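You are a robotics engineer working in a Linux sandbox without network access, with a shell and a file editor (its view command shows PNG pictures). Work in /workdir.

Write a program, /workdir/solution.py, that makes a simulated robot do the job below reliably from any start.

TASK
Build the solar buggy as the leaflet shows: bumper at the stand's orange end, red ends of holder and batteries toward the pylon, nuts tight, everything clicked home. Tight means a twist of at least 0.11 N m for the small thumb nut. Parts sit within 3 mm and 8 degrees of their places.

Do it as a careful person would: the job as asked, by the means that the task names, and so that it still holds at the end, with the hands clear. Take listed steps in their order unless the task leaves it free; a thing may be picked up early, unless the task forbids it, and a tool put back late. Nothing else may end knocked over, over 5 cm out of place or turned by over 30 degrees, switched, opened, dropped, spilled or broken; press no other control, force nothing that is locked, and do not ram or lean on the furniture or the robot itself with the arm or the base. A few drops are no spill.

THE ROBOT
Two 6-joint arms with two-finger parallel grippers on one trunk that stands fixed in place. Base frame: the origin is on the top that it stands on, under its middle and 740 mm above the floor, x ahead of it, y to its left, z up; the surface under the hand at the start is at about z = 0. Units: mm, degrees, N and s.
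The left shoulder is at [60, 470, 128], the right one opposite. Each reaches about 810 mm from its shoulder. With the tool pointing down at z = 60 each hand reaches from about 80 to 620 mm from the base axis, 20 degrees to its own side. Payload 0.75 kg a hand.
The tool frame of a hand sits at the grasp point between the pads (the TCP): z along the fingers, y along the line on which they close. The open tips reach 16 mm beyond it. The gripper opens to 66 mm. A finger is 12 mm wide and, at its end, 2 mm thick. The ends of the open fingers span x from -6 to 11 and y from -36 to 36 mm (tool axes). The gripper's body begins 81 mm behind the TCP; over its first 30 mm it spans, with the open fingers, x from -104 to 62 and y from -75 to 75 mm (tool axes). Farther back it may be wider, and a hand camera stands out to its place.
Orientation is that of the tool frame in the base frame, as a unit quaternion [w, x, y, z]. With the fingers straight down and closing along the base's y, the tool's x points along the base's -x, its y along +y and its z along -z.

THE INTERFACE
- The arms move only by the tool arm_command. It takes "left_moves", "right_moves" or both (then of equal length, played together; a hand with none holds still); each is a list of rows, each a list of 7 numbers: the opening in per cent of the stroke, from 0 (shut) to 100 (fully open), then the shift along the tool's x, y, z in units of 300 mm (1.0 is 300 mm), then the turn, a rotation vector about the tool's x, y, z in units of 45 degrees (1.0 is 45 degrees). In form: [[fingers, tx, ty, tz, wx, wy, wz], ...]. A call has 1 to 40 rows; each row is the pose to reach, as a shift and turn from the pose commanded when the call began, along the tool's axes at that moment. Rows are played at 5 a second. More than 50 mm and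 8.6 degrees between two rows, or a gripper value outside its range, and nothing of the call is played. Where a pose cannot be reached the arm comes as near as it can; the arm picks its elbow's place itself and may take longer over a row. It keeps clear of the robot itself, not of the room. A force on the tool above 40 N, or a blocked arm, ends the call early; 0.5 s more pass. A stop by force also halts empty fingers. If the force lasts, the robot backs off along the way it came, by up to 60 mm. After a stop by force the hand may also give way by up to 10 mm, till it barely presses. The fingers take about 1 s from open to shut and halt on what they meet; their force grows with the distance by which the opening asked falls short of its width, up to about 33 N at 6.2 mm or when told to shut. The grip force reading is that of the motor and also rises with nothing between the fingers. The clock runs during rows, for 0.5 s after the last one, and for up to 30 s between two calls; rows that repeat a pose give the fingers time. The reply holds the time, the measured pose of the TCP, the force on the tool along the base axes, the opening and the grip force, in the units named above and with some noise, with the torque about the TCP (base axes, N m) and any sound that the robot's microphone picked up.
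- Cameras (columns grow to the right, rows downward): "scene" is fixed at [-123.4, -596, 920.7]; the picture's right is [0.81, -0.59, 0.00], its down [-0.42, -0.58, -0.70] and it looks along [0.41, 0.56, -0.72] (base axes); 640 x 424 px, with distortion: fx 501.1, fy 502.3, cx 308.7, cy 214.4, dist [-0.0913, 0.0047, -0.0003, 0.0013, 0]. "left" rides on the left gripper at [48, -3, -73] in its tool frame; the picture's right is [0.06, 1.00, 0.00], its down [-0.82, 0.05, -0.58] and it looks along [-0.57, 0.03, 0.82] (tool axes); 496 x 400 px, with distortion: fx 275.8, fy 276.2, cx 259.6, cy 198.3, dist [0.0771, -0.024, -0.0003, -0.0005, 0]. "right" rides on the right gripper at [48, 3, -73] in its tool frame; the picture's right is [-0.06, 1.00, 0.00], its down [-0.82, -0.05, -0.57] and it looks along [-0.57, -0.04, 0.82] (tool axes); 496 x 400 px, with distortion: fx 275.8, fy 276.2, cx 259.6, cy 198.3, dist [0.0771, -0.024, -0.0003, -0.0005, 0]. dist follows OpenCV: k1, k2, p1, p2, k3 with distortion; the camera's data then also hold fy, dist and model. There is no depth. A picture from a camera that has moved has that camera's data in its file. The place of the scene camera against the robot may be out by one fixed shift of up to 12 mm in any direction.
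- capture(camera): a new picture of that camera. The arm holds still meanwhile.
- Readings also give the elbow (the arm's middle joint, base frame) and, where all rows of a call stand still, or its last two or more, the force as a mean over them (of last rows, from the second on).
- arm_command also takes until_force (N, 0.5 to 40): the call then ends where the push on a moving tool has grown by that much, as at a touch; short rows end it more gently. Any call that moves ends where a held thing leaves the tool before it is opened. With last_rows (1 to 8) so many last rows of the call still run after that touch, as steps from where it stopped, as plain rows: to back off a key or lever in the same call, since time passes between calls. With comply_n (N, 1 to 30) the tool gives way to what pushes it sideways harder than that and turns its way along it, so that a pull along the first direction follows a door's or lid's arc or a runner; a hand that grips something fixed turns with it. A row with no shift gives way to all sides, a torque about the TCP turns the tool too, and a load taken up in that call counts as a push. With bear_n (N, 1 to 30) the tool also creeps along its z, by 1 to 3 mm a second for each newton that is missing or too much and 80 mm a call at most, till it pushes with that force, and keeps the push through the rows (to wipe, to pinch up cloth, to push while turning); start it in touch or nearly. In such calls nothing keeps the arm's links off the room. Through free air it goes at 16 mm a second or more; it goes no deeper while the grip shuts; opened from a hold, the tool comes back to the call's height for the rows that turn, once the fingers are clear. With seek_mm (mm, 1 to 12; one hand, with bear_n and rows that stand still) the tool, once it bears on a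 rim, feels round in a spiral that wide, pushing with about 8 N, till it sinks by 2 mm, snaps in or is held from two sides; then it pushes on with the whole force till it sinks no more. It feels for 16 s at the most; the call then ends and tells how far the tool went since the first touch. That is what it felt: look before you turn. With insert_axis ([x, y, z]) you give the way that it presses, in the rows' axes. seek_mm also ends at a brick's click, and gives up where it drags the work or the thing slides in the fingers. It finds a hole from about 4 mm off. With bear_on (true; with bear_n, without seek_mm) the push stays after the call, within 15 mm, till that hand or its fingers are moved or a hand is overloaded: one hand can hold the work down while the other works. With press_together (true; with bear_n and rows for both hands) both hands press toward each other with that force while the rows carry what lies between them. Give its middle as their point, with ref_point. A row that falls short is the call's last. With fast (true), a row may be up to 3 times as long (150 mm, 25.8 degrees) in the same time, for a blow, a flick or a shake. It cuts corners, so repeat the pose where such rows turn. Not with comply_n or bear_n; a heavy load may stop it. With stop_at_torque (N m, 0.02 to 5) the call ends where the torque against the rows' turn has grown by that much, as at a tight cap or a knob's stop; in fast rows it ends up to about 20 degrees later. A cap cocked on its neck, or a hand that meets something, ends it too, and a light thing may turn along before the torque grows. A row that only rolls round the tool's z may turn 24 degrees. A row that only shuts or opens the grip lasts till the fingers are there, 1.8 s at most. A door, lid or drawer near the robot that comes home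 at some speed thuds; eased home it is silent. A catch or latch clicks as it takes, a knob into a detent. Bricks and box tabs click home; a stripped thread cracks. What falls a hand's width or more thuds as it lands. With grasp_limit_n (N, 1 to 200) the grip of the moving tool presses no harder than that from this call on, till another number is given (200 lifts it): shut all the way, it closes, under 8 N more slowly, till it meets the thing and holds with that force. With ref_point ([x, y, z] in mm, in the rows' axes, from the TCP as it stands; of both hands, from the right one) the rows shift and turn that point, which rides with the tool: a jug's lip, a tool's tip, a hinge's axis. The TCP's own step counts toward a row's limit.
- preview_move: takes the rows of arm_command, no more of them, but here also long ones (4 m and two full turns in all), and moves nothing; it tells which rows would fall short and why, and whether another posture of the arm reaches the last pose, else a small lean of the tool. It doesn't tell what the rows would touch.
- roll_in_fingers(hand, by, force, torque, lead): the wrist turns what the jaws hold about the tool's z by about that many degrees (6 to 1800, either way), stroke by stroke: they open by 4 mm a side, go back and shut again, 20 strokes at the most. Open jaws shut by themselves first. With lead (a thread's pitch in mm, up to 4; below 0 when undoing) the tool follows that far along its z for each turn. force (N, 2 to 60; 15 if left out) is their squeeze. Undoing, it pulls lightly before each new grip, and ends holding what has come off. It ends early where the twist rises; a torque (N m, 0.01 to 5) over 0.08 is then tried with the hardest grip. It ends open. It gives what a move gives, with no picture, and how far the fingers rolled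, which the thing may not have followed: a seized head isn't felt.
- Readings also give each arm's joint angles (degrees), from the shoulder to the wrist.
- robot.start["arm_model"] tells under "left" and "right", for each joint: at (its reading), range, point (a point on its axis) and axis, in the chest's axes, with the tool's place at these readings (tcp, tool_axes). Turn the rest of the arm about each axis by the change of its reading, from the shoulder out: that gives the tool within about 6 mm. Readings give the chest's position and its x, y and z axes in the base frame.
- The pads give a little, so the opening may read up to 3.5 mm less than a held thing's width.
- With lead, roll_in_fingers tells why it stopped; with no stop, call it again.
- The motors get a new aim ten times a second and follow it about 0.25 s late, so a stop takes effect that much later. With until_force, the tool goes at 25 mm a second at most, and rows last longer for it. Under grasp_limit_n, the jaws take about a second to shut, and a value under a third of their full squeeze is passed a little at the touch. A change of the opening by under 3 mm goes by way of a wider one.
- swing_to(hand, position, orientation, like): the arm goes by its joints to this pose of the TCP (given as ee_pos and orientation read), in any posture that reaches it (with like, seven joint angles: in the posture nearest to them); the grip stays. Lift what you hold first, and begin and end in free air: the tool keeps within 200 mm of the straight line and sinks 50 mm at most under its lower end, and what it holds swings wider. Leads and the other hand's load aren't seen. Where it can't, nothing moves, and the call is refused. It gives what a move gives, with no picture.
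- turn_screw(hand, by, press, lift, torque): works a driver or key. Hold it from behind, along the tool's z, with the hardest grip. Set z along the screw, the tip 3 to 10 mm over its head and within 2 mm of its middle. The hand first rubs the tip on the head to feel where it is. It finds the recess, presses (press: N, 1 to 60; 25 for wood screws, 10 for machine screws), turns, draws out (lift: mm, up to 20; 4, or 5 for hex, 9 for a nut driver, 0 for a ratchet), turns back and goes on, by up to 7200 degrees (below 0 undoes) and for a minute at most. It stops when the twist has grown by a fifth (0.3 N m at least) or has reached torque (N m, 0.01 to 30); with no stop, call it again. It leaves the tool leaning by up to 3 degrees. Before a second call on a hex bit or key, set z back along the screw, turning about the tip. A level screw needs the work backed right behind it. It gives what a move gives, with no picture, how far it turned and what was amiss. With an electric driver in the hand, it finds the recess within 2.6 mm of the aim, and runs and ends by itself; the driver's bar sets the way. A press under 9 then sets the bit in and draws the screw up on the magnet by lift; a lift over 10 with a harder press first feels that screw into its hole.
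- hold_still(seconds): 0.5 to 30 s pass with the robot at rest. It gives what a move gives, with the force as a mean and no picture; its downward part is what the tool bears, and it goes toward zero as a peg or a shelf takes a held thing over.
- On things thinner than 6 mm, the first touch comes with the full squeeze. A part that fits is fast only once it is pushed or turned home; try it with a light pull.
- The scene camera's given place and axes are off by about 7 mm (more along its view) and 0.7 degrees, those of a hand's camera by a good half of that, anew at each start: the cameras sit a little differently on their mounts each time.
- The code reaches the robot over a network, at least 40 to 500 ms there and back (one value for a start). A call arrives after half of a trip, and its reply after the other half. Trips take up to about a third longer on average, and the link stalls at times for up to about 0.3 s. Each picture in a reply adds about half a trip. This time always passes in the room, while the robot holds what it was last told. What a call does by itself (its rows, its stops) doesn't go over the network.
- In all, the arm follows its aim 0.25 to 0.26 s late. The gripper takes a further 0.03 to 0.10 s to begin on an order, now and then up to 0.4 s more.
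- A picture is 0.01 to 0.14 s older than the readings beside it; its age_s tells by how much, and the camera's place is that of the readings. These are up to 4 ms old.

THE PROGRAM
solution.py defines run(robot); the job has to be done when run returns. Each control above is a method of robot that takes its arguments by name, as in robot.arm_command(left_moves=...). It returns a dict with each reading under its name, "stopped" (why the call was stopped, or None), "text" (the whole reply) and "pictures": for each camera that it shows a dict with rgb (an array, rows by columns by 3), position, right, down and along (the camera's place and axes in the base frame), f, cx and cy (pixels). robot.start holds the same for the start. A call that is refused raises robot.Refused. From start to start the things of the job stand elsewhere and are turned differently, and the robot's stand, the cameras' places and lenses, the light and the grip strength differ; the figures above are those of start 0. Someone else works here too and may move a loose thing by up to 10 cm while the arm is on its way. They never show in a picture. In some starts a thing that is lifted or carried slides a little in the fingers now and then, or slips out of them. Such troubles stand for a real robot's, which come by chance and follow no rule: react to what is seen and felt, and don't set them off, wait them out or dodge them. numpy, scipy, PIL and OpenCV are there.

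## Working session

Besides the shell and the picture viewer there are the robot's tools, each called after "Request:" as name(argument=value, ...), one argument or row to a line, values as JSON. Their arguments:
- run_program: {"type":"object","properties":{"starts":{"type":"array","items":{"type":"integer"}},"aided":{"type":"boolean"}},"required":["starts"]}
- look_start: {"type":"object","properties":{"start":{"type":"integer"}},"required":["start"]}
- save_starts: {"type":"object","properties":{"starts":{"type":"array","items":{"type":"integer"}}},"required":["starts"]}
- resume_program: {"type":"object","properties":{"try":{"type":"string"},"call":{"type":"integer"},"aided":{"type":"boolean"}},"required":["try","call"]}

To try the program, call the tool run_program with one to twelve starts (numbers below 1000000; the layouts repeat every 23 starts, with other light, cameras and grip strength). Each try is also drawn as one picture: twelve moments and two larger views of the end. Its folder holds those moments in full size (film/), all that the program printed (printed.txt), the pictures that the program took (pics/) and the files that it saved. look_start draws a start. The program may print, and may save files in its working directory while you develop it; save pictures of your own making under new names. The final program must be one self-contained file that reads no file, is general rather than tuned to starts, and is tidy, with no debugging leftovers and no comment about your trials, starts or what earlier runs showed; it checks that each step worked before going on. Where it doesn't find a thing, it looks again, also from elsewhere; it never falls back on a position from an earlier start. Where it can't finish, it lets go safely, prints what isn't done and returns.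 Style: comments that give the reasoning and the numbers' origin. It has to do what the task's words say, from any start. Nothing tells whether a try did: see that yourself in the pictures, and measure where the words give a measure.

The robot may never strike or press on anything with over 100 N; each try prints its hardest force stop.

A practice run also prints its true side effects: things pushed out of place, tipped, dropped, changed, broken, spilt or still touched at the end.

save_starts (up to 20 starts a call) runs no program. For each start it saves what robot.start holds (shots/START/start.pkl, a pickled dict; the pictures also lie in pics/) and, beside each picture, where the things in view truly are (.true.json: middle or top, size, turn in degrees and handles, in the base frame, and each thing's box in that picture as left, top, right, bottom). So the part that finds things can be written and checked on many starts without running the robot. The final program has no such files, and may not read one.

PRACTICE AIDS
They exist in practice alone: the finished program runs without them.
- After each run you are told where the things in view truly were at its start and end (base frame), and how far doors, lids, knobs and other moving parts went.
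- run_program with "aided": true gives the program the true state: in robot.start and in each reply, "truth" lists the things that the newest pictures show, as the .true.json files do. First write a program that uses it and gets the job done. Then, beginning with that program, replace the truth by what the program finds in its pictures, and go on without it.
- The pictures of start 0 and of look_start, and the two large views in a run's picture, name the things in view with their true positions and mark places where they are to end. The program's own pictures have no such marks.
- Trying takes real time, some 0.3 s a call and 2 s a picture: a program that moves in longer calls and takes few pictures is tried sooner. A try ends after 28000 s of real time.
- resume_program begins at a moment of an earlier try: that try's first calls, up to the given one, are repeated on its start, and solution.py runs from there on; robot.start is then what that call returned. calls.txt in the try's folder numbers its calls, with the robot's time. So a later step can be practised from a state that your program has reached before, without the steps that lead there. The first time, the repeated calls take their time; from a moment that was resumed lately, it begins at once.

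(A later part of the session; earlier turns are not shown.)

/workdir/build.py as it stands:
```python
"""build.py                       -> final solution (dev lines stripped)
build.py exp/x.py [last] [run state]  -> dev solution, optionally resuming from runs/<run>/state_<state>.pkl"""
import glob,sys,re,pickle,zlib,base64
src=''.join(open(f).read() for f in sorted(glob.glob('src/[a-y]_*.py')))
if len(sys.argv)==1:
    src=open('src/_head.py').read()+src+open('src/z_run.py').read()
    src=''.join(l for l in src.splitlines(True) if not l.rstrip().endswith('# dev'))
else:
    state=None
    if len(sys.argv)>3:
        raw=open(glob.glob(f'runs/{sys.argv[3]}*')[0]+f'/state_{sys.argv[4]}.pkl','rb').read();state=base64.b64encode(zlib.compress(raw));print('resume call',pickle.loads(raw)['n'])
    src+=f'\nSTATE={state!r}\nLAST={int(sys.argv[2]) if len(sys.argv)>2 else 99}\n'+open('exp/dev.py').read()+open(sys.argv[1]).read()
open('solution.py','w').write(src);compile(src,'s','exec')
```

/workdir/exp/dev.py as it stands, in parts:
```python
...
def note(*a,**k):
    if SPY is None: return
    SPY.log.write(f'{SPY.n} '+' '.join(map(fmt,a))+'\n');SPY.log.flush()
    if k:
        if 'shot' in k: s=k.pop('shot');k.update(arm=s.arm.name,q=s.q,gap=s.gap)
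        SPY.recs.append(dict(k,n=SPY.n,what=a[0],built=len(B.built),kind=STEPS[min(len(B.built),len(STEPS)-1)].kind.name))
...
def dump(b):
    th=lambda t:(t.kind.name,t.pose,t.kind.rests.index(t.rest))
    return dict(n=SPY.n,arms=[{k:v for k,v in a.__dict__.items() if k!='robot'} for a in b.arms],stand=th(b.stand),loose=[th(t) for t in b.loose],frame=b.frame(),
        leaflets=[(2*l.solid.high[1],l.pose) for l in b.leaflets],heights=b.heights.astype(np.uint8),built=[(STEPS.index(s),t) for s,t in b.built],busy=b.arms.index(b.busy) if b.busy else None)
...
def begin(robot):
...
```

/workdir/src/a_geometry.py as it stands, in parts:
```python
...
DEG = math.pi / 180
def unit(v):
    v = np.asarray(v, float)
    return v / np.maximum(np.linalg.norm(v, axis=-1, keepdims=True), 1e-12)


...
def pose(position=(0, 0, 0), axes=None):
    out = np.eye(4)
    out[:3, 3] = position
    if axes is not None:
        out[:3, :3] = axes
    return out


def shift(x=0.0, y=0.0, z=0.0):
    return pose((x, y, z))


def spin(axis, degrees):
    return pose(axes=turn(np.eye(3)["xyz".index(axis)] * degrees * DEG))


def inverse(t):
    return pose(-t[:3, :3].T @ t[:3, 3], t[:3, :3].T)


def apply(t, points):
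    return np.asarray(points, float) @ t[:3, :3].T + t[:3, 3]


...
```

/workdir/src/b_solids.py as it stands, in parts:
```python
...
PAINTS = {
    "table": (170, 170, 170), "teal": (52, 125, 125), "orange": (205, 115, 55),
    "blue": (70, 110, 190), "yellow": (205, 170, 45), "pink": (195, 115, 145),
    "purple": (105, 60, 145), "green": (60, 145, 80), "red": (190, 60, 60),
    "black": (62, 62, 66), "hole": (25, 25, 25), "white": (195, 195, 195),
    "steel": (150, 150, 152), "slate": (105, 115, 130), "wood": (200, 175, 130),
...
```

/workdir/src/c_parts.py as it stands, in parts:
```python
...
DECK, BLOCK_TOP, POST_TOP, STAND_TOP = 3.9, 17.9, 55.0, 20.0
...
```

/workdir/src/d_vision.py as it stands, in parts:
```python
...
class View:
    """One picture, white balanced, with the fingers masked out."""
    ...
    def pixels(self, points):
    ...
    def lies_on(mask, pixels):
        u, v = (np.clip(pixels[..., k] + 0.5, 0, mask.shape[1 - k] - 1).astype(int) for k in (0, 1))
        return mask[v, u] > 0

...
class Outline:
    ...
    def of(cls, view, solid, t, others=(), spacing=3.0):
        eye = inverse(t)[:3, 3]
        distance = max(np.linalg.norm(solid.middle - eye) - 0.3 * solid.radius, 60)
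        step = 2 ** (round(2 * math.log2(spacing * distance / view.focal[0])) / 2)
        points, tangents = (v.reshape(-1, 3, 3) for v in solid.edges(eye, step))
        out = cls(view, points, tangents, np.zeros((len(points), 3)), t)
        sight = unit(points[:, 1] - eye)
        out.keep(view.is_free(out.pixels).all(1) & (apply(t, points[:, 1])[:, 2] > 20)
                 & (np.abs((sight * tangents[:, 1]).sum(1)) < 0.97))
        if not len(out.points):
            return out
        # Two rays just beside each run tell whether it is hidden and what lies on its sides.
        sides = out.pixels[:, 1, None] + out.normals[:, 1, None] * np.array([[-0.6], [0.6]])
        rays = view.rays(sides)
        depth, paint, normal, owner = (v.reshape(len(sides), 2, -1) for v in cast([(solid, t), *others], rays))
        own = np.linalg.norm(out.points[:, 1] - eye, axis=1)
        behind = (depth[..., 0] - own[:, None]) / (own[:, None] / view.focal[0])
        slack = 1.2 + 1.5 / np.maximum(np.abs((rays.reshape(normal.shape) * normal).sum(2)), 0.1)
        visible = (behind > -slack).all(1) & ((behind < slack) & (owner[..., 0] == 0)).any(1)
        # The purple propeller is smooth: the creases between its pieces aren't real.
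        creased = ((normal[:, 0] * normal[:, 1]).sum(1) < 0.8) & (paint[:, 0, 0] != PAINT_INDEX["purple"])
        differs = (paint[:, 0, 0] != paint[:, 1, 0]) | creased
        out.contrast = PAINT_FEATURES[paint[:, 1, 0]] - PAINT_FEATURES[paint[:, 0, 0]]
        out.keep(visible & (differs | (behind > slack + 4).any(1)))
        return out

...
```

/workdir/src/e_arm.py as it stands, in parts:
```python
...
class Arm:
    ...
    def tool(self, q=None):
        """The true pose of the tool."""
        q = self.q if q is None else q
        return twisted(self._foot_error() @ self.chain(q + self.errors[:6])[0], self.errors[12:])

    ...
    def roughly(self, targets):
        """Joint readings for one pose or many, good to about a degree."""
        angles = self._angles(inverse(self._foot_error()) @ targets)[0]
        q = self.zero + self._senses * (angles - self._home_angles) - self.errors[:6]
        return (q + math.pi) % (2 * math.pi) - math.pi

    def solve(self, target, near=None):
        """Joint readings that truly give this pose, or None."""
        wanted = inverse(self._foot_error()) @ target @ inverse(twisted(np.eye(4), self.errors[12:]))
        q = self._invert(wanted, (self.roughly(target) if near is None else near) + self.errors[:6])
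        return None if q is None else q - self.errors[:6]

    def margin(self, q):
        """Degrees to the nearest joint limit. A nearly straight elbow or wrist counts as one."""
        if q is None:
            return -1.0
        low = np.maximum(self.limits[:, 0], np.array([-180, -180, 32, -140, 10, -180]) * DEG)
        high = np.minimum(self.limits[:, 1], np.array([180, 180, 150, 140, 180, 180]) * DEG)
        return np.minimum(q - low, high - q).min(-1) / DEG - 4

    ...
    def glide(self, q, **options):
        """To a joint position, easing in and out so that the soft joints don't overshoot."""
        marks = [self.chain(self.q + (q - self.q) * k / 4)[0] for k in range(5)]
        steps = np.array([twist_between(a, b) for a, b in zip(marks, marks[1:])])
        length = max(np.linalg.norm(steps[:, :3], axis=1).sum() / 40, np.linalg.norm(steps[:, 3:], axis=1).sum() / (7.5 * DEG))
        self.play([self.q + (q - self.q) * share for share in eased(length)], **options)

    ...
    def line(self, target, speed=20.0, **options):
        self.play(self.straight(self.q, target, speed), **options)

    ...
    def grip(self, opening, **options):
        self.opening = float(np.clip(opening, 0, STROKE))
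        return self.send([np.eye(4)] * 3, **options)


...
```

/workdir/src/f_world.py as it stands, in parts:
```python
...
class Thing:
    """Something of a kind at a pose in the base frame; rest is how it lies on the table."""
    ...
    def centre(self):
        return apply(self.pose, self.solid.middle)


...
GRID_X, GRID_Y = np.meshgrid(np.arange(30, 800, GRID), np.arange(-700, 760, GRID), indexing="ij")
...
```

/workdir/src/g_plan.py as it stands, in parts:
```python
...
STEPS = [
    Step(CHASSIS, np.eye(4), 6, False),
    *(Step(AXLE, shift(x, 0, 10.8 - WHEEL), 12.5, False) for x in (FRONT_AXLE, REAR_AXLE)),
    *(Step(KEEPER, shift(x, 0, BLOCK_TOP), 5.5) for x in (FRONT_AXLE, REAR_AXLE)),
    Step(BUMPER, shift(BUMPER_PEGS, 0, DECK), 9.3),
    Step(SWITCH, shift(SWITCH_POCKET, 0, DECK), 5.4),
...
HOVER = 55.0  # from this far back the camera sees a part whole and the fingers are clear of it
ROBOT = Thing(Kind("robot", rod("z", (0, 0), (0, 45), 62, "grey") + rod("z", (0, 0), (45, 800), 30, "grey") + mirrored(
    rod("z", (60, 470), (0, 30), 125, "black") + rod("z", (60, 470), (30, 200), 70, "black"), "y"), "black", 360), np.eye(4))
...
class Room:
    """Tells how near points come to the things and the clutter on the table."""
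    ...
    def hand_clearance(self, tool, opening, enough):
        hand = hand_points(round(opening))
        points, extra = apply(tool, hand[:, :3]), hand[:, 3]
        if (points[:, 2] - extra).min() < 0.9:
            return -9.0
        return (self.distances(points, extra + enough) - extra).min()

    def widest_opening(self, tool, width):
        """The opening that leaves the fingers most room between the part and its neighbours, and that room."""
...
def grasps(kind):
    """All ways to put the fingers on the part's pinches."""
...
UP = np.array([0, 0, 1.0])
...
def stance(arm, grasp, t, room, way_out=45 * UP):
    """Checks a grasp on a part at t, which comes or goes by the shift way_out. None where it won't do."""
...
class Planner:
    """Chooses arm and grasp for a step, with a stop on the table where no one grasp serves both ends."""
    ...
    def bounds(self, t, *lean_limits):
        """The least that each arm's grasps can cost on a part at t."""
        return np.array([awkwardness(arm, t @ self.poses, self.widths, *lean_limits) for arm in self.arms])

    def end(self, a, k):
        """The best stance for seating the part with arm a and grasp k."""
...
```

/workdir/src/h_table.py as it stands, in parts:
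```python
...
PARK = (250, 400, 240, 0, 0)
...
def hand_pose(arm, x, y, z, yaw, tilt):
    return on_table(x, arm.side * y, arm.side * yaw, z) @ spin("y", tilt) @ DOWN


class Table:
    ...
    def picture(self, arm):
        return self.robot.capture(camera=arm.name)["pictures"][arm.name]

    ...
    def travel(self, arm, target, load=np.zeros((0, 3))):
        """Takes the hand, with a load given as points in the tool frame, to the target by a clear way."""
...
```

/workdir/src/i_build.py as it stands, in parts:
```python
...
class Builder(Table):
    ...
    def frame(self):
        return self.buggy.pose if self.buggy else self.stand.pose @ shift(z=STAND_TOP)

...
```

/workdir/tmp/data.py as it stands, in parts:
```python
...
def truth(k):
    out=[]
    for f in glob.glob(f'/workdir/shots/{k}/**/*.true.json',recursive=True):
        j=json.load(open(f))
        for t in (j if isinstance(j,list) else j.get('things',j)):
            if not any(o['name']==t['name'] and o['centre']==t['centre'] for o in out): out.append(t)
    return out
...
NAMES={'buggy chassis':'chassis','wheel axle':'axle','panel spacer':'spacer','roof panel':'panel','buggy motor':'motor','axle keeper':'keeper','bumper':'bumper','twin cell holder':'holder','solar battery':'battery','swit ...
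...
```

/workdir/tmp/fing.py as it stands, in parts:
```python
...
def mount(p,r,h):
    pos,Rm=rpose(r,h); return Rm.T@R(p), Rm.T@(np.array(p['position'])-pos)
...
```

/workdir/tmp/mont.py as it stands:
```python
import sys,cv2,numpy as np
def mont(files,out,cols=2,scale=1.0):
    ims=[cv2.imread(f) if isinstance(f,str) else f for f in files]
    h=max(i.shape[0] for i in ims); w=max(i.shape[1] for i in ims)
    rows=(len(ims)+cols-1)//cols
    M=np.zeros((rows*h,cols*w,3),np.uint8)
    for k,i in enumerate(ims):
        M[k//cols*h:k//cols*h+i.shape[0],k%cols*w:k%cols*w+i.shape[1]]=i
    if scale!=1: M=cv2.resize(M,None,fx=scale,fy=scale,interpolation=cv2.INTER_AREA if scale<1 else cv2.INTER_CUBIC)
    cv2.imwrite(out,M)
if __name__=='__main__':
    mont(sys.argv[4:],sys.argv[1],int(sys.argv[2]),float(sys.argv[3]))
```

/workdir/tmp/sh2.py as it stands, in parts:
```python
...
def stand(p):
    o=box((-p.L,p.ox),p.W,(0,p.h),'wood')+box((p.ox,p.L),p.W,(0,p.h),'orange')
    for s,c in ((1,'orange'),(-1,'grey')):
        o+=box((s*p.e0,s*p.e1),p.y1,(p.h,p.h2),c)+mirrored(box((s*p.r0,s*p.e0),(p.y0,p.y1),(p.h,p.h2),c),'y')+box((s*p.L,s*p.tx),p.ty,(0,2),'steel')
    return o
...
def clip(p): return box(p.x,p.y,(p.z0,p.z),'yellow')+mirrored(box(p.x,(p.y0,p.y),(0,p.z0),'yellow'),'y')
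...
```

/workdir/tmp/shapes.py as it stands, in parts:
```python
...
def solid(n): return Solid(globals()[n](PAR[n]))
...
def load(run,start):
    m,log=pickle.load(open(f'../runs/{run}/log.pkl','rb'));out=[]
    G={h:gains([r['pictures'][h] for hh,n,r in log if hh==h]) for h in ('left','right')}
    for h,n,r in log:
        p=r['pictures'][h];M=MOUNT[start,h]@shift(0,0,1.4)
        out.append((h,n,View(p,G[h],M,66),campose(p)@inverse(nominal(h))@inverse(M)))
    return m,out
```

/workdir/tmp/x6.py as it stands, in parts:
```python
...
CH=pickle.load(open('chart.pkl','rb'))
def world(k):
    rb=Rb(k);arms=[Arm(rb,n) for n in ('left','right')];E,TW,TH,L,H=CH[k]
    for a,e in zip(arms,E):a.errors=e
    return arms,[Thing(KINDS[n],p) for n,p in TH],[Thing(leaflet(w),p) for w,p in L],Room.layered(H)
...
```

```bash
cd /workdir/tmp; cat x6.py; cat x3.py; cat data.py; cat dry.py; cat fake.py | head -70
```

```text
from w1 import *
CH=pickle.load(open('chart.pkl','rb'))
def world(k):
    rb=Rb(k);arms=[Arm(rb,n) for n in ('left','right')];E,TW,TH,L,H=CH[k]
    for a,e in zip(arms,E):a.errors=e
    return arms,[Thing(KINDS[n],p) for n,p in TH],[Thing(leaflet(w),p) for w,p in L],Room.layered(H)
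def job(k):
    arms,things,L,H=world(k);stand=things[0];loose=things[1:];frame=stand.pose@shift(z=STAND_TOP);built=[];txt='';t0=time.time()
    for step in STEPS:
        best=None
        for th in [t for t in loose if t.kind is step.kind]:
            room=Room([stand,ROBOT]+L+built+[t for t in loose if t is not th],H)
            P=Planner(arms,step,frame,room);p=P.direct(th.pose)
            if not p or p[0]>22:
                o=P.stopover(th.pose,th.kind.rests[0])
                if o and (not p or o[0]+8<p[0]):
                    p2=P.direct(o[2].part);p=(o[0]+8,o[1],p2[1].arm.name[0]+f'{p2[0]:.0f}' if p2 else 'NO')
            if not best or (p and (not best[0] or p[0]<best[0][0])): best=p,th
        if not best: txt+=f' {step.kind.name[:3]}:MISSING';continue
        p,th=best;loose.remove(th)
        built.append(Thing(step.kind,frame@step.seat))
        txt+=f' {step.kind.name[:3]}:'+(f'{p[1].arm.name[0]}{p[0]:.0f}'+('>'+p[2] if isinstance(p[2],str) else '') if p else f'NO({th.pose[0,3]:.0f},{th.pose[1,3]:.0f})')
    print(k,round(time.time()-t0),stand.pose[:2,3].round(),txt,flush=True)
if __name__=='__main__':
    multiprocessing.Pool(2).map(job,list(map(int,sys.argv[1:])) or range(20),1)
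from w1 import *
def chart(k,log=print):
    arms,shots=setup(k);t0=time.time()
    known=[find_landmark(shots,kind) for kind in (STAND,CHASSIS)]
    adjust(arms,shots,6);resight(shots,known,known,3);adjust(arms,shots)
    L=find_leaflets(shots);txt=''
    for kind in PARTS[1:]:
        c=find(shots,kind,known+L,kind.rests[:1])
        txt+=f' {kind.name[:3]} '+','.join(f'{100*l:.0f}' for l,t in c[:kind.count])+'|'+','.join(f'{100*l:.0f}' for l,t in c[kind.count:][:1])
        new=[t for l,t in c[:kind.count] if l>.3];known+=new
        resight(shots,new,known+L,4);adjust(arms,shots,3)
    resight(shots,known,known+L,2);adjust(arms,shots)
    L=find_leaflets(shots);H=clutter(shots,known+L)
    bad=''
    for t in truth(k):
        kind,T=truepose(t);c=[x for x in known if x.kind is kind]
        e=min(([np.linalg.norm((x.pose-T)[:2,3]),np.linalg.norm(twist_between(T,kind.nearest_twin(x.pose,T))[3:])/DEG] for x in c),default=[99,99])
        if e[0]>12 or e[1]>6: bad+=f' {kind.name}:{e[0]:.0f}/{e[1]:.0f}'
    log(k,round(time.time()-t0),txt,'L',[(round(l.pose[0,3]),round(l.pose[1,3]),round(heading(l.pose)),round(2*l.solid.high[1])) for l in L],'BAD'+bad if bad else '')
    return arms,shots,known,L,H
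def job(k):
    arms,shots,known,L,H=chart(k)
    return [a.errors for a in arms],[s.twist for s in shots],[(t.kind.name,t.pose) for t in known],[(2*l.solid.high[1],l.pose) for l in L],H
if __name__=='__main__':
    ks=list(map(int,sys.argv[1:])) or range(20)
    old=pickle.load(open('chart.pkl','rb')) if os.path.exists('chart.pkl') else {}
    old.update(zip(ks,multiprocessing.Pool(2).map(job,ks,1)));pickle.dump(old,open('chart.pkl','wb'))
from core import *
def nominal(h):
    s=1 if h=='left' else -1
    return pose([47.7,-2.85*s,-73.2],Rotation.from_matrix(np.array([[0.06*s,0.9982,0],[-0.8169,0.049*s,-0.5746],[-0.5736,0.0347*s,0.8184]]).T).as_matrix())
class Rb:
    def __init__(s,k): s.start=pickle.load(open(f'/workdir/shots/{k}/start.pkl','rb'))
def loadpic(f):
    p=json.load(open(f[:-4]+'.json'));p['rgb']=cv2.imread(f)[:,:,::-1].copy()
    for k in ('position','right','down','along'):p[k]=np.array(p[k])
    return p
def survey(k):
    rb=Rb(k)
    if k>=10: return rb,pickle.load(open(f'/workdir/runs/013_start{k}/log.pkl','rb'))[1]
    arms={n:Arm(rb,n) for n in ('left','right')};log=[]
    for f in sorted(glob.glob(f'/workdir/runs/012_start{k}/pics/*.png'))[3:]:
        h='left' if 'left' in f else 'right';p=loadpic(f)
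        log.append((h,arms[h].solve(campose(p)@inverse(nominal(h))),p))
    return rb,log
def truth(k):
    out=[]
    for f in glob.glob(f'/workdir/shots/{k}/**/*.true.json',recursive=True):
        j=json.load(open(f))
        for t in (j if isinstance(j,list) else j.get('things',j)):
            if not any(o['name']==t['name'] and o['centre']==t['centre'] for o in out): out.append(t)
    return out
if __name__=='__main__':
    print(truth(0)[:3]);print([len(truth(k)) for k in range(20)])
    ims=[]
    for k in range(0,20):
        rb,log=survey(k)
        best=[]
        for h,q,p in log:
            r=p['rgb'].astype(float);m=((r[...,2]>r[...,1]*1.5)&(r[...,0]>r[...,1]*1.25)&(r[...,2]>50)).astype(np.uint8)
            n,l,s,c=cv2.connectedComponentsWithStats(m)
            if n>1:
                i=1+s[1:,4].argmax();x,y,w,hh,a=s[i]
                if x>5 and y>5 and x+w<490 and y+hh<395: best.append((a,p['rgb'][max(0,y-8):y+hh+8,max(0,x-8):x+w+8]))
        best.sort(key=lambda b:-b[0]);im=best[0][1][::-1,::-1,::-1];s=300/max(im.shape);ims.append(cv2.resize(im,None,fx=s,fy=s,interpolation=cv2.INTER_CUBIC))
    mont(ims[:18],'m.png',6)
NAMES={'buggy chassis':'chassis','wheel axle':'axle','panel spacer':'spacer','roof panel':'panel','buggy motor':'motor','axle keeper':'keeper','bumper':'bumper','twin cell holder':'holder','solar battery':'battery','switch block':'switch','small thumb nut':'nut','motor pylon':'pylon','saddle clip':'clip'}
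KINDS={k.name:k for k in PARTS+[STAND]}
def truepose(t):
    k=KINDS[NAMES[t['name']]];yaw=t['yaw']+{'motor':90}.get(k.name,0)
    T=on_table(*t["centre"][:2],yaw)@k.rests[0].pose
    return k,(T@shift(3.8) if k.name=='motor' else T)
# dry run of the dev solution on the kinematic stand-in, with fits that always agree
import sys,os,pickle
k=int(sys.argv[1]) if len(sys.argv)>1 else 0
from x6 import *
import fake
f=fake.Fake(k);os.chdir('/tmp');G={};exec(open('/workdir/solution.py').read(),G)
def survey(self):
    E,TW,TH,L,H=CH[k];T=[G['Thing'](G['ALLK'][n],p) for n,p in TH];self.stand=T[0];self.loose=T[1:];self.leaflets=[G['Thing'](G['leaflet'](w),p) for w,p in L];self.heights=H;self.layers=G['Room'].layered(H)
    for a in self.arms:a.glide(a.solve(G['hand_pose'](a,*G['PARK'])))
G['Table'].survey=survey;G['STATE']=None
G['fit']=lambda view,solid,guess,*a,**k:G['Fit'](guess,np.eye(6),.8,100)
G['Load'].has_slid=lambda *a:False
G['Shot'].colour_match=lambda *a:1.
og=G['Arm'].grip;opick=G['Builder'].pick;W=[0]
def pick(self,thing,start): W[0]=start.grasp.width;return opick(self,thing,start)
G['Builder'].pick=pick
oc=f.arm_command
def ac(**k):
    r=oc(**k)
    for n in ('left','right'):
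        if r[n+'_finger_gap']<.1:r[n+'_finger_gap']=W[0]-1
    return r
f.arm_command=ac
G['run'](f);print(os.popen('grep -c . /tmp/log.txt; grep -A12 Traceback /tmp/log.txt; tail -n 12 /tmp/log.txt').read(),f.calls,round(f.t))
from core import *
class Fake:
    """kinematic stand-in: checks rows and reach, renders nothing"""
    class Refused(Exception): pass
    def __init__(s,k):
        s.start=pickle.load(open(f'{os.path.dirname(os.path.abspath(__file__))}/../shots/{k}/start.pkl','rb')) if isinstance(k,int) else k
        s.arms={n:Arm(s,n) for n in ('left','right')};s.t=0;s.calls=0;s.gap={'left':66.,'right':66.}
    def reply(s):
        r={'stopped':None,'time_s':s.t,'text':''}
        for n,a in s.arms.items():
            q=a.q-a.lead(a.q,0)*0.3;t=a.chain(q)[0];qq=Rotation.from_matrix(t[:3,:3]).as_quat()
            r.update({n+'_ee_pos':t[:3,3],n+'_orientation':[qq[3],*qq[:3]],n+'_joint angles':np.insert(np.degrees(q),2,0),n+'_finger_gap':s.gap[n],n+'_force':[0,0,0],n+'_mean force':[0,0,0],n+'_grip_force':0,n+'_ft_torque':[0,0,0]})
        return r
    def hold_still(s,seconds): s.t+=seconds;return s.reply()
    def roll_in_fingers(s,**k): r=s.reply();r['stopped']='tight';return r
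    def capture(s,camera): return {'pictures':{camera:s.start['pictures'][camera]}}
    def arm_command(s,left_moves=None,right_moves=None,**o):
        s.calls+=1
        for n,rows in (('left',left_moves),('right',right_moves)):
            if rows is None: continue
            assert 1<=len(rows)<=40
            a=s.arms[n];T=a.chain(a.q)[0];last=np.eye(4)
            for r in rows:
                d=pose(np.array(r[1:4])*300,turn(np.array(r[4:])*45*DEG));tw=twist_between(last,d);last=d
                assert np.linalg.norm(tw[:3])<=50 and np.linalg.norm(tw[3:])<=(24 if np.abs(tw[:5]).max()<1e-6 else 8.6)*DEG and 0<=r[0]<=100,tw
                a.q=a._invert(T@d,a.q);assert a.q is not None
                assert (a.q>a.limits[:,0]).all() and (a.q<a.limits[:,1]).all(),np.degrees(a.q)
            s.t+=.2*len(rows)+.7;s.gap[n]=r[0]*.66
        r=s.reply()
        if o.get('stop_at_torque'):
            s.k=getattr(s,'k',0)+1
            if s.k%4 in (2,3): a.q[5]=0;r=s.reply();r['stopped']='torque'
        if o.get('bear_n'): r['heard']='snap'
        return r
if __name__=='__main__':
    os.chdir('/tmp');exec(open('/workdir/solution.py').read());f=Fake(int(sys.argv[1]) if len(sys.argv)>1 else 0);run(f);print('dry run ok',f.calls,round(f.t))
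```

```bash
cd /workdir/tmp; cat > map.py <<'EOF'
from x6 import *
def topmap(things,L,H,S=0.62,marks=(),paths=()):
    W,Hh=int(1150*S),int(760*S);im=np.full((Hh,W,3),235,np.uint8)
    px=lambda p:np.c_[(620-np.asarray(p)[...,1].ravel())*S,(780-np.asarray(p)[...,0].ravel())*S].round().astype(np.int32)
    for x,y in zip(GRID_X[H>0],GRID_Y[H>0]): cv2.circle(im,tuple(px([x,y])[0].tolist()),1,(150,150,150),-1)
    for l in L:
        w=l.solid.high[1];cv2.polylines(im,[px(apply(l.pose,[(0,-w,0),(0,w,0),(150,w,0),(150,-w,0)]))],True,(0,0,0),1)
    for t in things:
        for c,p in sorted(zip(apply(t.pose,t.solid.corners).reshape(-1,8,3),t.solid.paints),key=lambda e:e[0][:,2].max()):
            cv2.fillConvexPoly(im,cv2.convexHull(px(c)),list(PAINTS.values())[p][::-1])
    for s in (1,-1): cv2.circle(im,tuple(px([60,470*s])[0].tolist()),int(70*S),(0,0,0),1)
    for m in marks: cv2.circle(im,tuple(px(m)[0].tolist()),int(45*S),(0,0,255),1)
    for p in paths: cv2.polylines(im,[px(p)],False,(255,0,0),1)
    return im
if __name__=='__main__':
    ims=[]
    bad={1:[(601,246),(665,308)],4:[(675,192)],7:[(647,344)],17:[(629,176),'bumper'],11:['bumper'],14:['battery'],15:['battery'],2:['propeller'],5:['propeller'],10:['propeller'],12:['propeller'],13:['propeller']}
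    for k,ms in bad.items():
        arms,things,L,_=world(k)
        marks=[m for m in ms if not isinstance(m,str)]+[t.centre()[:2] for t in things if t.kind.name in ms]
        im=topmap(things,L,CH[k][4],0.42,marks);cv2.putText(im,str(k),(3,16),0,0.6,(0,0,255),2);ims.append(im)
    mont(ims,'m.png',3)
EOF
python3 map.py
```

```text
(no output)
```

View /workdir/tmp/m.png

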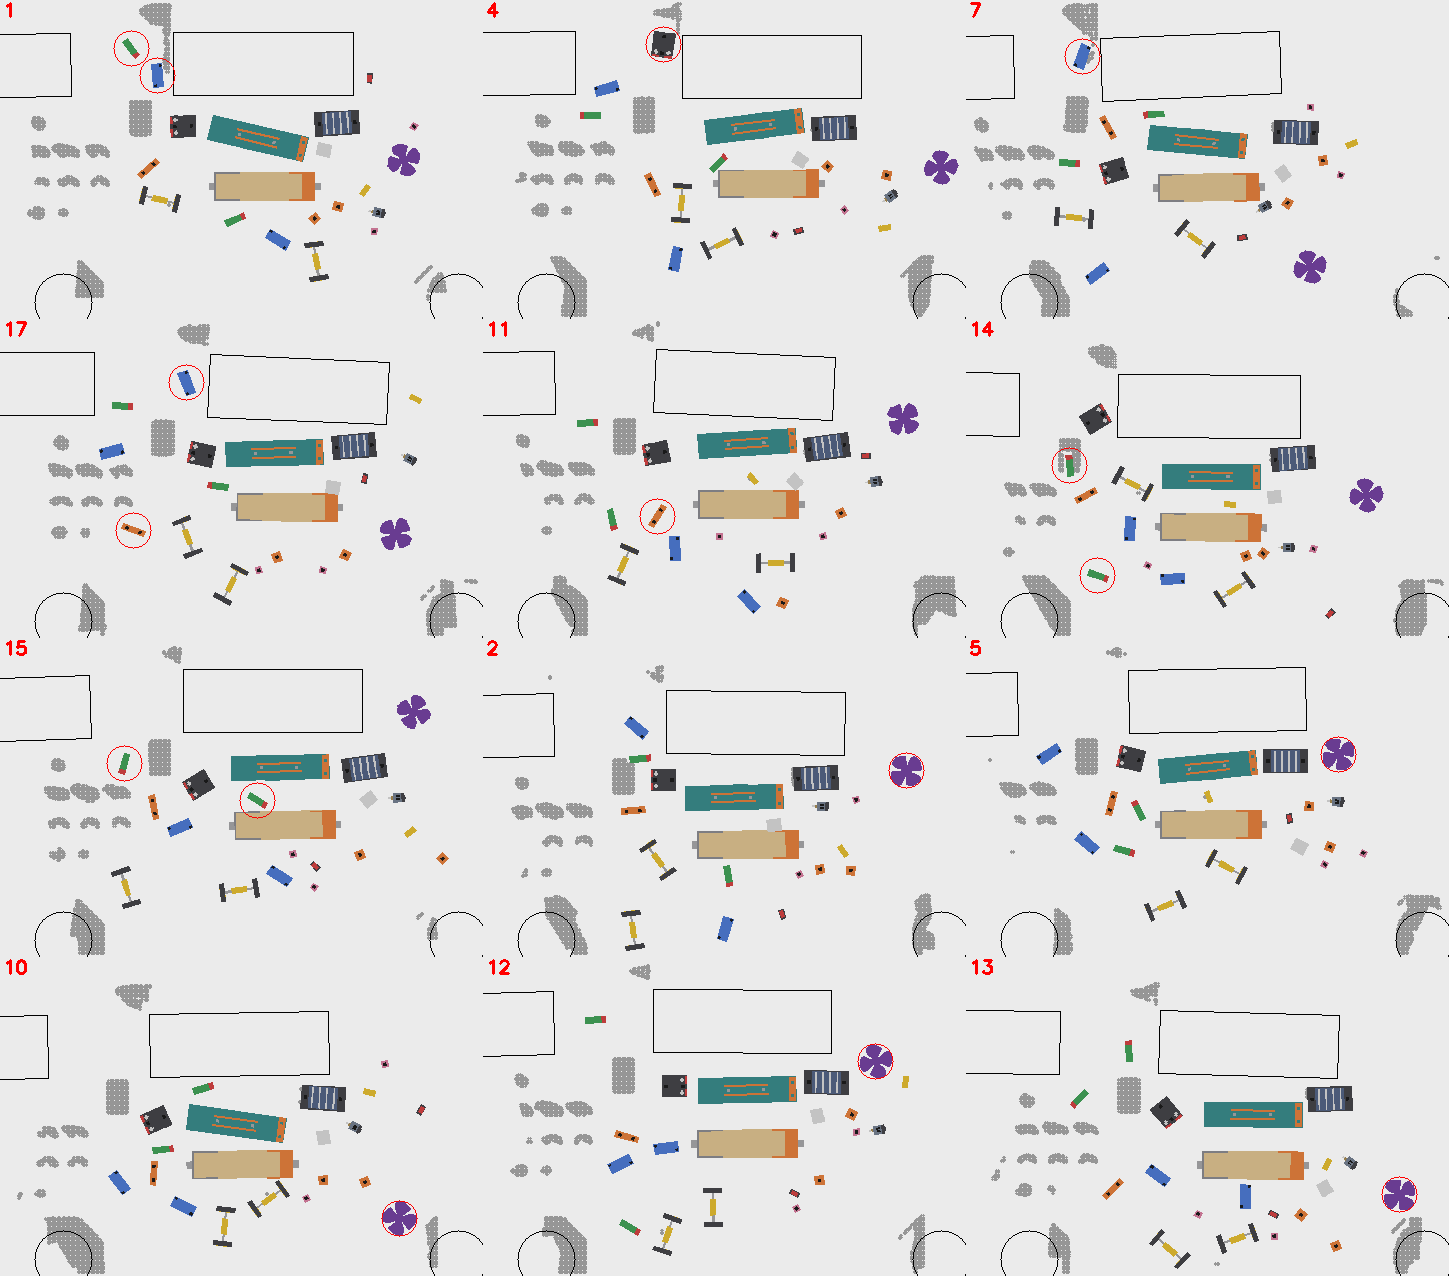

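```bash
cd /workdir/tmp; cat > x7.py <<'EOF'
from x6 import *
def diag(k,name,which=None):
    arms,things,L,H=world(k);stand=things[0];frame=stand.pose@shift(z=STAND_TOP)
    i=[s.kind.name for s in STEPS].index(name)
    for i in [j for j,s in enumerate(STEPS) if s.kind.name==name]:
        step=STEPS[i];built=[Thing(s.kind,frame@s.seat) for s in STEPS[:i]];done={s.kind for s in STEPS[:i+1]}
        room=Room([stand,ROBOT]+L+built+[t for t in things[1:] if t.kind not in done],H)
        P=Planner(arms,step,frame,room)
        txt=f'{k} {name} stand {stand.pose[:2,3].round()} ends:'
        for a in (0,1):
            ks=[j for j in np.argsort(P.seat_costs[a].min(0)) if np.isfinite(P.seat_costs[a,:,j].min()) and P.grasps[j].fits][:150]
            ok=[P.end(a,j) for j in ks];ok=[o for o in ok if o]
            txt+=f' {arms[a].name} {len(ks)}->{len(ok)}'
            if name=='propeller':
                tools=(P.seats[:,None]@P.poses).reshape(-1,4,4);m=np.minimum(*(arms[a].margin(arms[a].roughly(tools@shift(z=-b))) for b in (0,HOVER)));j=m.argmax()
                txt+=f' margin {m[j]:.0f} q {(arms[a].roughly(tools[j])/DEG).round()} {(arms[a].roughly(tools[j]@shift(z=-HOVER))/DEG).round()} clr {room.hand_clearance(tools[j],25,30):.0f}'
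            elif ks and not ok:
                txt+=' best clear %.2f'%max(room.widest_opening(P.seats[P.seat_costs[a,:,j].argmin()]@P.grasps[j].pose,P.grasps[j].width)[1] for j in ks)
        print(txt)
        if name!='propeller':
          for th in [t for t in things if t.kind is step.kind]:
            B=P.bounds(th.pose);txt=f'    at {th.pose[:2,3].round()}'
            for a in (0,1):
                ks=[j for j in np.argsort(B[a]) if np.isfinite(B[a,j]) and P.grasps[j].fits][:300]
                cl=[room.widest_opening(th.pose@P.grasps[j].pose,P.grasps[j].width)[1] for j in ks]
                txt+=f' {arms[a].name} {len(ks)} clear {sum(c>.5 for c in cl)} ok {sum(bool(stance(arms[a],P.grasps[j],th.pose,room)) for j in ks)}'
            print(txt)
for k in (2,5,10,12,13,0,3,8):diag(k,'propeller')
for k,n in ((11,'bumper'),(17,'bumper'),(14,'battery'),(15,'battery'),(1,'battery'),(1,'keeper'),(7,'keeper'),(17,'keeper'),(4,'holder')):diag(k,n)
EOF
python3 x7.py
```

```text
2 propeller stand [289. -10.] ends: left 12->0 margin 15 q [ 33.  30. 127. 113.  83. -60.] [ 24.  29. 131. 104.  88. -62.] clr -9 right 0->0 margin -37 q [ 75.  81.  11. -79. 157.  -1.] [ 77.  80.  11. -79. 159.  -1.] clr -9
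5 propeller stand [337.  38.] ends: left 12->0 margin 22 q [ 23.  32. 122.  99.  87. -55.] [ 13.  32. 124.  91.  91. -55.] clr -9 right 0->0 margin -33 q [ 73.  80.  12. -79. 153.  -1.] [ 74.  80.  12. -79. 155.  -1.] clr -9
10 propeller stand [287.  44.] ends: left 12->4 margin 11 q [ 25.  28. 133. 105.  86. -60.] [ 14.  28. 135.  95.  90. -62.] clr -9 right 0->0 margin -37 q [ 77.  81.  12. -82. 157.  -1.] [ 79.  81.  12. -82. 159.  -1.] clr -9
12 propeller stand [337.  -9.] ends: left 12->0 margin 25 q [ 29.  34. 118. 108.  83. -47.] [ 20.  33. 121. 100.  87. -48.] clr -9 right 0->0 margin -33 q [ 73.  81.  11. -82. 153.  -6.] [ 74.  80.  11. -82. 155.  -6.] clr -9
13 propeller stand [285. -62.] ends: left 12->4 margin 19 q [ 39.  29. 121. 117.  73. -81.] [ 31.  26. 127. 110.  78. -82.] clr -4 right 0->0 margin -33 q [ 75.  81.  12. -78. 154.  -3.] [ 76.  80.  12. -77. 155.  -3.] clr -9
0 propeller stand [334. -12.] ends: left 12->4 margin 25 q [ 30.  34. 118. 107.  83. -51.] [ 21.  33. 121. 100.  87. -52.] clr -9 right 0->0 margin -31 q [ 72.  81.  12. -79. 151.   0.] [ 74.  80.  12. -79. 153.   0.] clr -9
3 propeller stand [338. -64.] ends: left 12->4 margin 30 q [ 37.  33. 111. 106.  73. -75.] [ 29.  30. 116. 100.  78. -76.] clr -2 right 0->0 margin -31 q [ 70.  81.  12. -77. 152.   2.] [ 72.  80.  12. -77. 153.   2.] clr -9
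8 propeller stand [ 291. -112.] ends: left 12->4 margin 18 q [ 46.  31. 113. 118.  66. -84.] [ 39.  27. 120. 113.  71. -85.] clr 6 right 0->0 margin -34 q [ 74.  81.  11. -81. 154.  -4.] [ 76.  81.  11. -80. 156.  -4.] clr -9
11 bumper stand [340. -12.] ends: left 150->0 best clear -9.00 right 150->0 best clear -9.00
    at [312. 206.] left 230 clear 151 ok 148 right 29 clear 0 ok 0
17 bumper stand [333. -63.] ends: left 96->0 best clear -9.00 right 150->0 best clear -9.00
    at [279. 303.] left 166 clear 89 ok 89 right 0 clear 0 ok 0
14 battery stand [285.  39.] ends: left 150->24 right 150->0 best clear 0.10
    at [169. 307.] left 28 clear 24 ok 24 right 0 clear 0 ok 0
    at [433. 374.] left 58 clear 0 ok 0 right 0 clear 0 ok 0
14 battery stand [285.  39.] ends: left 150->24 right 150->0 best clear 0.10
    at [169. 307.] left 28 clear 24 ok 24 right 0 clear 0 ok 0
    at [433. 374.] left 58 clear 0 ok 0 right 0 clear 0 ok 0
15 battery stand [336. -58.] ends: left 150->0 best clear 0.46 right 150->24
    at [481. 326.] left 42 clear 26 ok 26 right 0 clear 0 ok 0
    at [394.   8.] left 36 clear 0 ok 0 right 8 clear 0 ok 0
15 battery stand [336. -58.] ends: left 150->0 best clear 0.10 right 150->24
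    at [481. 326.] left 42 clear 26 ok 26 right 0 clear 0 ok 0
    at [394.   8.] left 36 clear 0 ok 0 right 8 clear 0 ok 0
1 battery stand [337.  -9.] ends: left 150->0 best clear 0.10 right 150->24
    at [259.  60.] left 41 clear 33 ok 32 right 38 clear 30 ok 29
    at [665. 308.] left 18 clear 0 ok 0 right 0 clear 0 ok 0
1 battery stand [337.  -9.] ends: left 150->0 best clear 0.10 right 150->0 best clear 0.10
    at [259.  60.] left 41 clear 33 ok 32 right 38 clear 30 ok 29
    at [665. 308.] left 18 clear 0 ok 0 right 0 clear 0 ok 0
1 keeper stand [337.  -9.] ends: left 72->14 right 132->62
    at [211. -40.] left 32 clear 30 ok 30 right 36 clear 33 ok 33
    at [601. 246.] left 12 clear 0 ok 0 right 0 clear 0 ok 0
1 keeper stand [337.  -9.] ends: left 132->62 right 78->20
    at [211. -40.] left 32 clear 30 ok 30 right 36 clear 33 ok 33
    at [601. 246.] left 12 clear 0 ok 0 right 0 clear 0 ok 0
7 keeper stand [335.  43.] ends: left 120->56 right 132->62
    at [129. 308.] left 2 clear 2 ok 2 right 0 clear 0 ok 0
    at [647. 344.] left 6 clear 0 ok 0 right 0 clear 0 ok 0
7 keeper stand [335.  43.] ends: left 132->62 right 36->0 best clear -1.07
    at [129. 308.] left 2 clear 2 ok 2 right 0 clear 0 ok 0
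    at [647. 344.] left 6 clear 0 ok 0 right 0 clear 0 ok 0
17 keeper stand [333. -63.] ends: left 36->0 best clear -1.07 right 132->60
    at [466. 355.] left 36 clear 12 ok 12 right 0 clear 0 ok 0
    at [629. 176.] left 1 clear 1 ok 0 right 0 clear 0 ok 0
17 keeper stand [333. -63.] ends: left 132->60 right 120->54
    at [466. 355.] left 36 clear 12 ok 12 right 0 clear 0 ok 0
    at [629. 176.] left 1 clear 1 ok 0 right 0 clear 0 ok 0
4 holder stand [344. -59.] ends: left 68->12 right 132->26
    at [675. 192.] left 1 clear 0 ok 0 right 0 clear 0 ok 0
```

```bash
cd /workdir; cat > exp/handshape.py <<'EOF'
def run(robot):
    try:
        b=begin(robot);L,R=b.arms;out=[]
        b.travel(R,hand_pose(R,*PARK))
        sub=hand_pose(L,260,230,70,0,0);b.travel(L,sub)
        mid=np.array([260,230,175.]);best=None
        for az in range(55,126,5):
            for el in (10,20):
                d=np.array([math.cos(az*DEG)*math.cos(el*DEG),math.sin(az*DEG)*math.cos(el*DEG),-math.sin(el*DEG)])
                for roll in (90,-90,0):
                    z=d;x=unit(UP-z*z[2]);A=np.c_[x,np.cross(z,x),z]@spin('z',roll)[:3,:3]@spin('y',22)[:3,:3]
                    t=pose(mid-360*d-A@R.mount[:3,3],A);m=R.margin(R.solve(t))
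                    if b.room().hand_clearance(t,66,30)>20 and (not best or m>best[0]): best=m,t,az,el,roll
        note('view',best[0],best[2:]);b.travel(R,best[1]);R.grip(66)
        for op in (66,20):
            L.grip(op)
            for a in (range(-165,166,30) if op==66 else range(165,-166,-30)):
                q=L.q.copy();q[5]=a*DEG;L.glide(q)
                out.append((op,L.tool(),R.q.copy(),R.tool()@R.mount,b.picture(R),L.q.copy()))
        pickle.dump((out,R.gains,R.mount),open('hand.pkl','wb'))
    except Exception:
        note(traceback.format_exc()[-900:])
EOF
python3 build.py exp/handshape.py 19 022_start3 17; python3 - <<'EOF'
import sys;sys.path.insert(0,'tmp')
from data import *
for t in truth(14):
    if 'batter' in t['name'] or 'rest' in t['name'] or 'cell' in t['name'] or 'leaflet' in t['name']: print(t['name'],t['centre'],t.get('size'))
print({t['name']:t['size'] for t in truth(0) if t['name'] not in NAMES})
EOF
```

```text
resume call 829
twin cell holder [540.0, 317.0, 9.0] [59.0, 50.0, 18.0]
solar battery [427.0, 376.0, 11.0] [50.0, 14.0, 14.0]
solar battery [166.0, 306.0, 7.0] [50.0, 14.0, 14.0]
{}
```

Request:
resume_program(
  try="022_start3",
  call=829,
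  aided=true,
)

```text
start 3: the program ran to its end; ended at 1948 s after 54 calls; force stops 0; side effects: none; picture: runs/027_start3/film.png
truly, at the start (base frame, mm): buggy chassis middle [206.0, -108.0, 28.0], turned -90.0 degrees; wheel axle middle [427.0, -36.0, 22.0], turned -95.0 degrees; wheel axle middle [188.0, 209.0, 22.0], turned -65.0 degrees; panel spacer middle [192.0, -283.0, 18.0], turned 176.0 degrees; panel spacer middle [368.0, -469.0, 18.0], turned 171.0 degrees; roof panel middle [486.0, -224.0, 14.0], turned -86.0 degrees; buggy motor middle [358.0, -355.0, 8.0], turned 172.0 degrees; axle keeper middle [226.0, 112.0, 5.0], turned -92.0 degrees; axle keeper middle [546.0, 316.0, 5.0], turned -119.0 degrees; bumper middle [319.0, 216.0, 7.0], turned -127.0 degrees; twin cell holder middle [614.0, 224.0, 9.0], turned -168.0 degrees; solar battery middle [406.0, 145.0, 7.0], turned 32.0 degrees; solar battery middle [474.0, 81.0, 7.0], turned 77.0 degrees; switch block middle [264.0, -258.0, 9.0], turned -92.0 degrees; small thumb nut middle [360.0, -227.0, 7.0], turned -74.0 degrees; small thumb nut middle [312.0, -271.0, 7.0], turned -54.0 degrees
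truly, at the end (base frame, mm): buggy chassis middle [335.0, -60.0, 48.0], turned -90.0 degrees; wheel axle middle [335.0, -146.0, 31.0], turned -90.0 degrees; wheel axle middle [334.0, 36.0, 31.0], turned 90.0 degrees; panel spacer middle [334.0, -16.0, 42.0], turned 46.0 degrees; roof panel middle [335.0, -57.0, 62.0], turned 91.0 degrees; buggy motor middle [334.0, 13.0, 92.0], turned -180.0 degrees; axle keeper middle [335.0, -146.0, 43.0], turned -89.0 degrees; axle keeper middle [335.0, 36.0, 43.0], turned 90.0 degrees; bumper middle [335.0, -168.0, 31.0], turned -89.0 degrees; twin cell holder middle [335.0, -58.0, 33.0], turned -90.0 degrees; solar battery middle [320.0, -58.0, 34.0], turned -90.0 degrees; small thumb nut middle [335.0, -100.0, 70.0], turned 69.0 degrees; motor pylon middle [335.0, 8.0, 58.0], turned -90.0 degrees; saddle clip middle [530.0, -319.0, 10.0], turned 139.0 degrees; pusher propeller middle [434.0, -352.0, 7.0], turned -102.0 degrees; ball bearing middle [270.0, 360.0, 4.0], turned -90.0 degrees
```

```bash
cd /workdir/tmp; cat ../runs/027_start3/log.txt; python3 - <<'EOF'
from core import *
out,g,m=pickle.load(open('../runs/027_start3/hand.pkl','rb'))
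mont([np.ascontiguousarray(o[4]['rgb'][:,:,::-1]) for o in out[0:6:2]+out[13:19:2]],'m.png',3)
EOF
```

```text
829 travel 1 0.00
830 travel 1 0.00
831 view 49.32 (90, 20, -90)
831 travel 1 0.00
```

View /workdir/tmp/m.png

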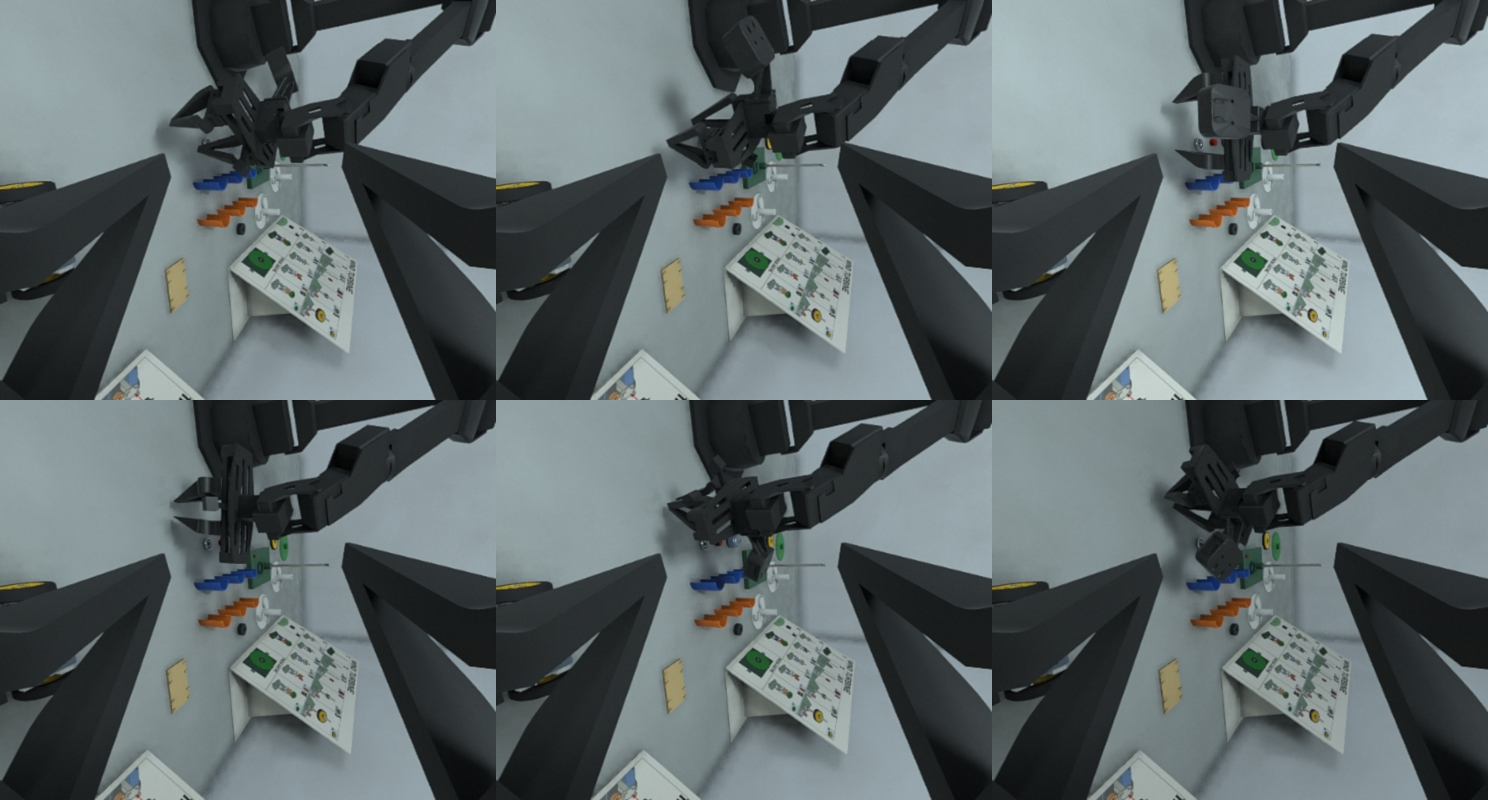

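```bash
cd /workdir/tmp; cat > carve.py <<'EOF'
from core import *
out,g,m=pickle.load(open('../runs/027_start3/hand.pkl','rb'))
X,Y,Z=np.meshgrid(np.arange(-150,100,2.),np.arange(-100,101,2.),np.arange(-260,24,2.),indexing='ij');P=np.stack([X,Y,Z],-1).reshape(-1,3)
ims=[]
for op in (66,20):
    miss=np.zeros(len(P),np.uint8)
    for o in out:
        if o[0]!=op: continue
        v=View(o[4],g,inverse(m),66);dark=(v.features[...,0]<95)&(np.hypot(v.features[...,1],v.features[...,2])<14)
        dark=cv2.dilate(dark.astype(np.uint8),np.ones((2,2)))
        k=np.flatnonzero(miss<1);px=v.pixels(apply(inverse(o[3])@o[1],P[k]));miss[k]+=~View.lies_on(dark,px)
    occ=(miss<1).reshape(X.shape)
    for ax,lo in ((1,-150),(0,-100)):
        pr=occ.sum(ax).T;im=cv2.resize((255-np.clip(pr*6+(pr>0)*50,0,230)).astype(np.uint8),None,fx=4,fy=4,interpolation=0);im=cv2.cvtColor(im,cv2.COLOR_GRAY2BGR)
        for z in range(-260,21,20): cv2.line(im,(0,(z+260)*2+2),(999,(z+260)*2+2),(255,160,160),1);cv2.putText(im,str(z),(0,(z+260)*2),0,.35,(255,0,0))
        for x in range(-140,101,20): cv2.line(im,((x-lo)*2+2,0),((x-lo)*2+2,999),(0,0,255) if x==0 else (255,160,160),1);cv2.putText(im,str(x),((x-lo)*2-8,560),0,.33,(255,0,0))
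        ims.append(im)
mont(ims[:2]+ims[3:],'m.png',3)
EOF
python3 carve.py
```

```text
(no output)
```

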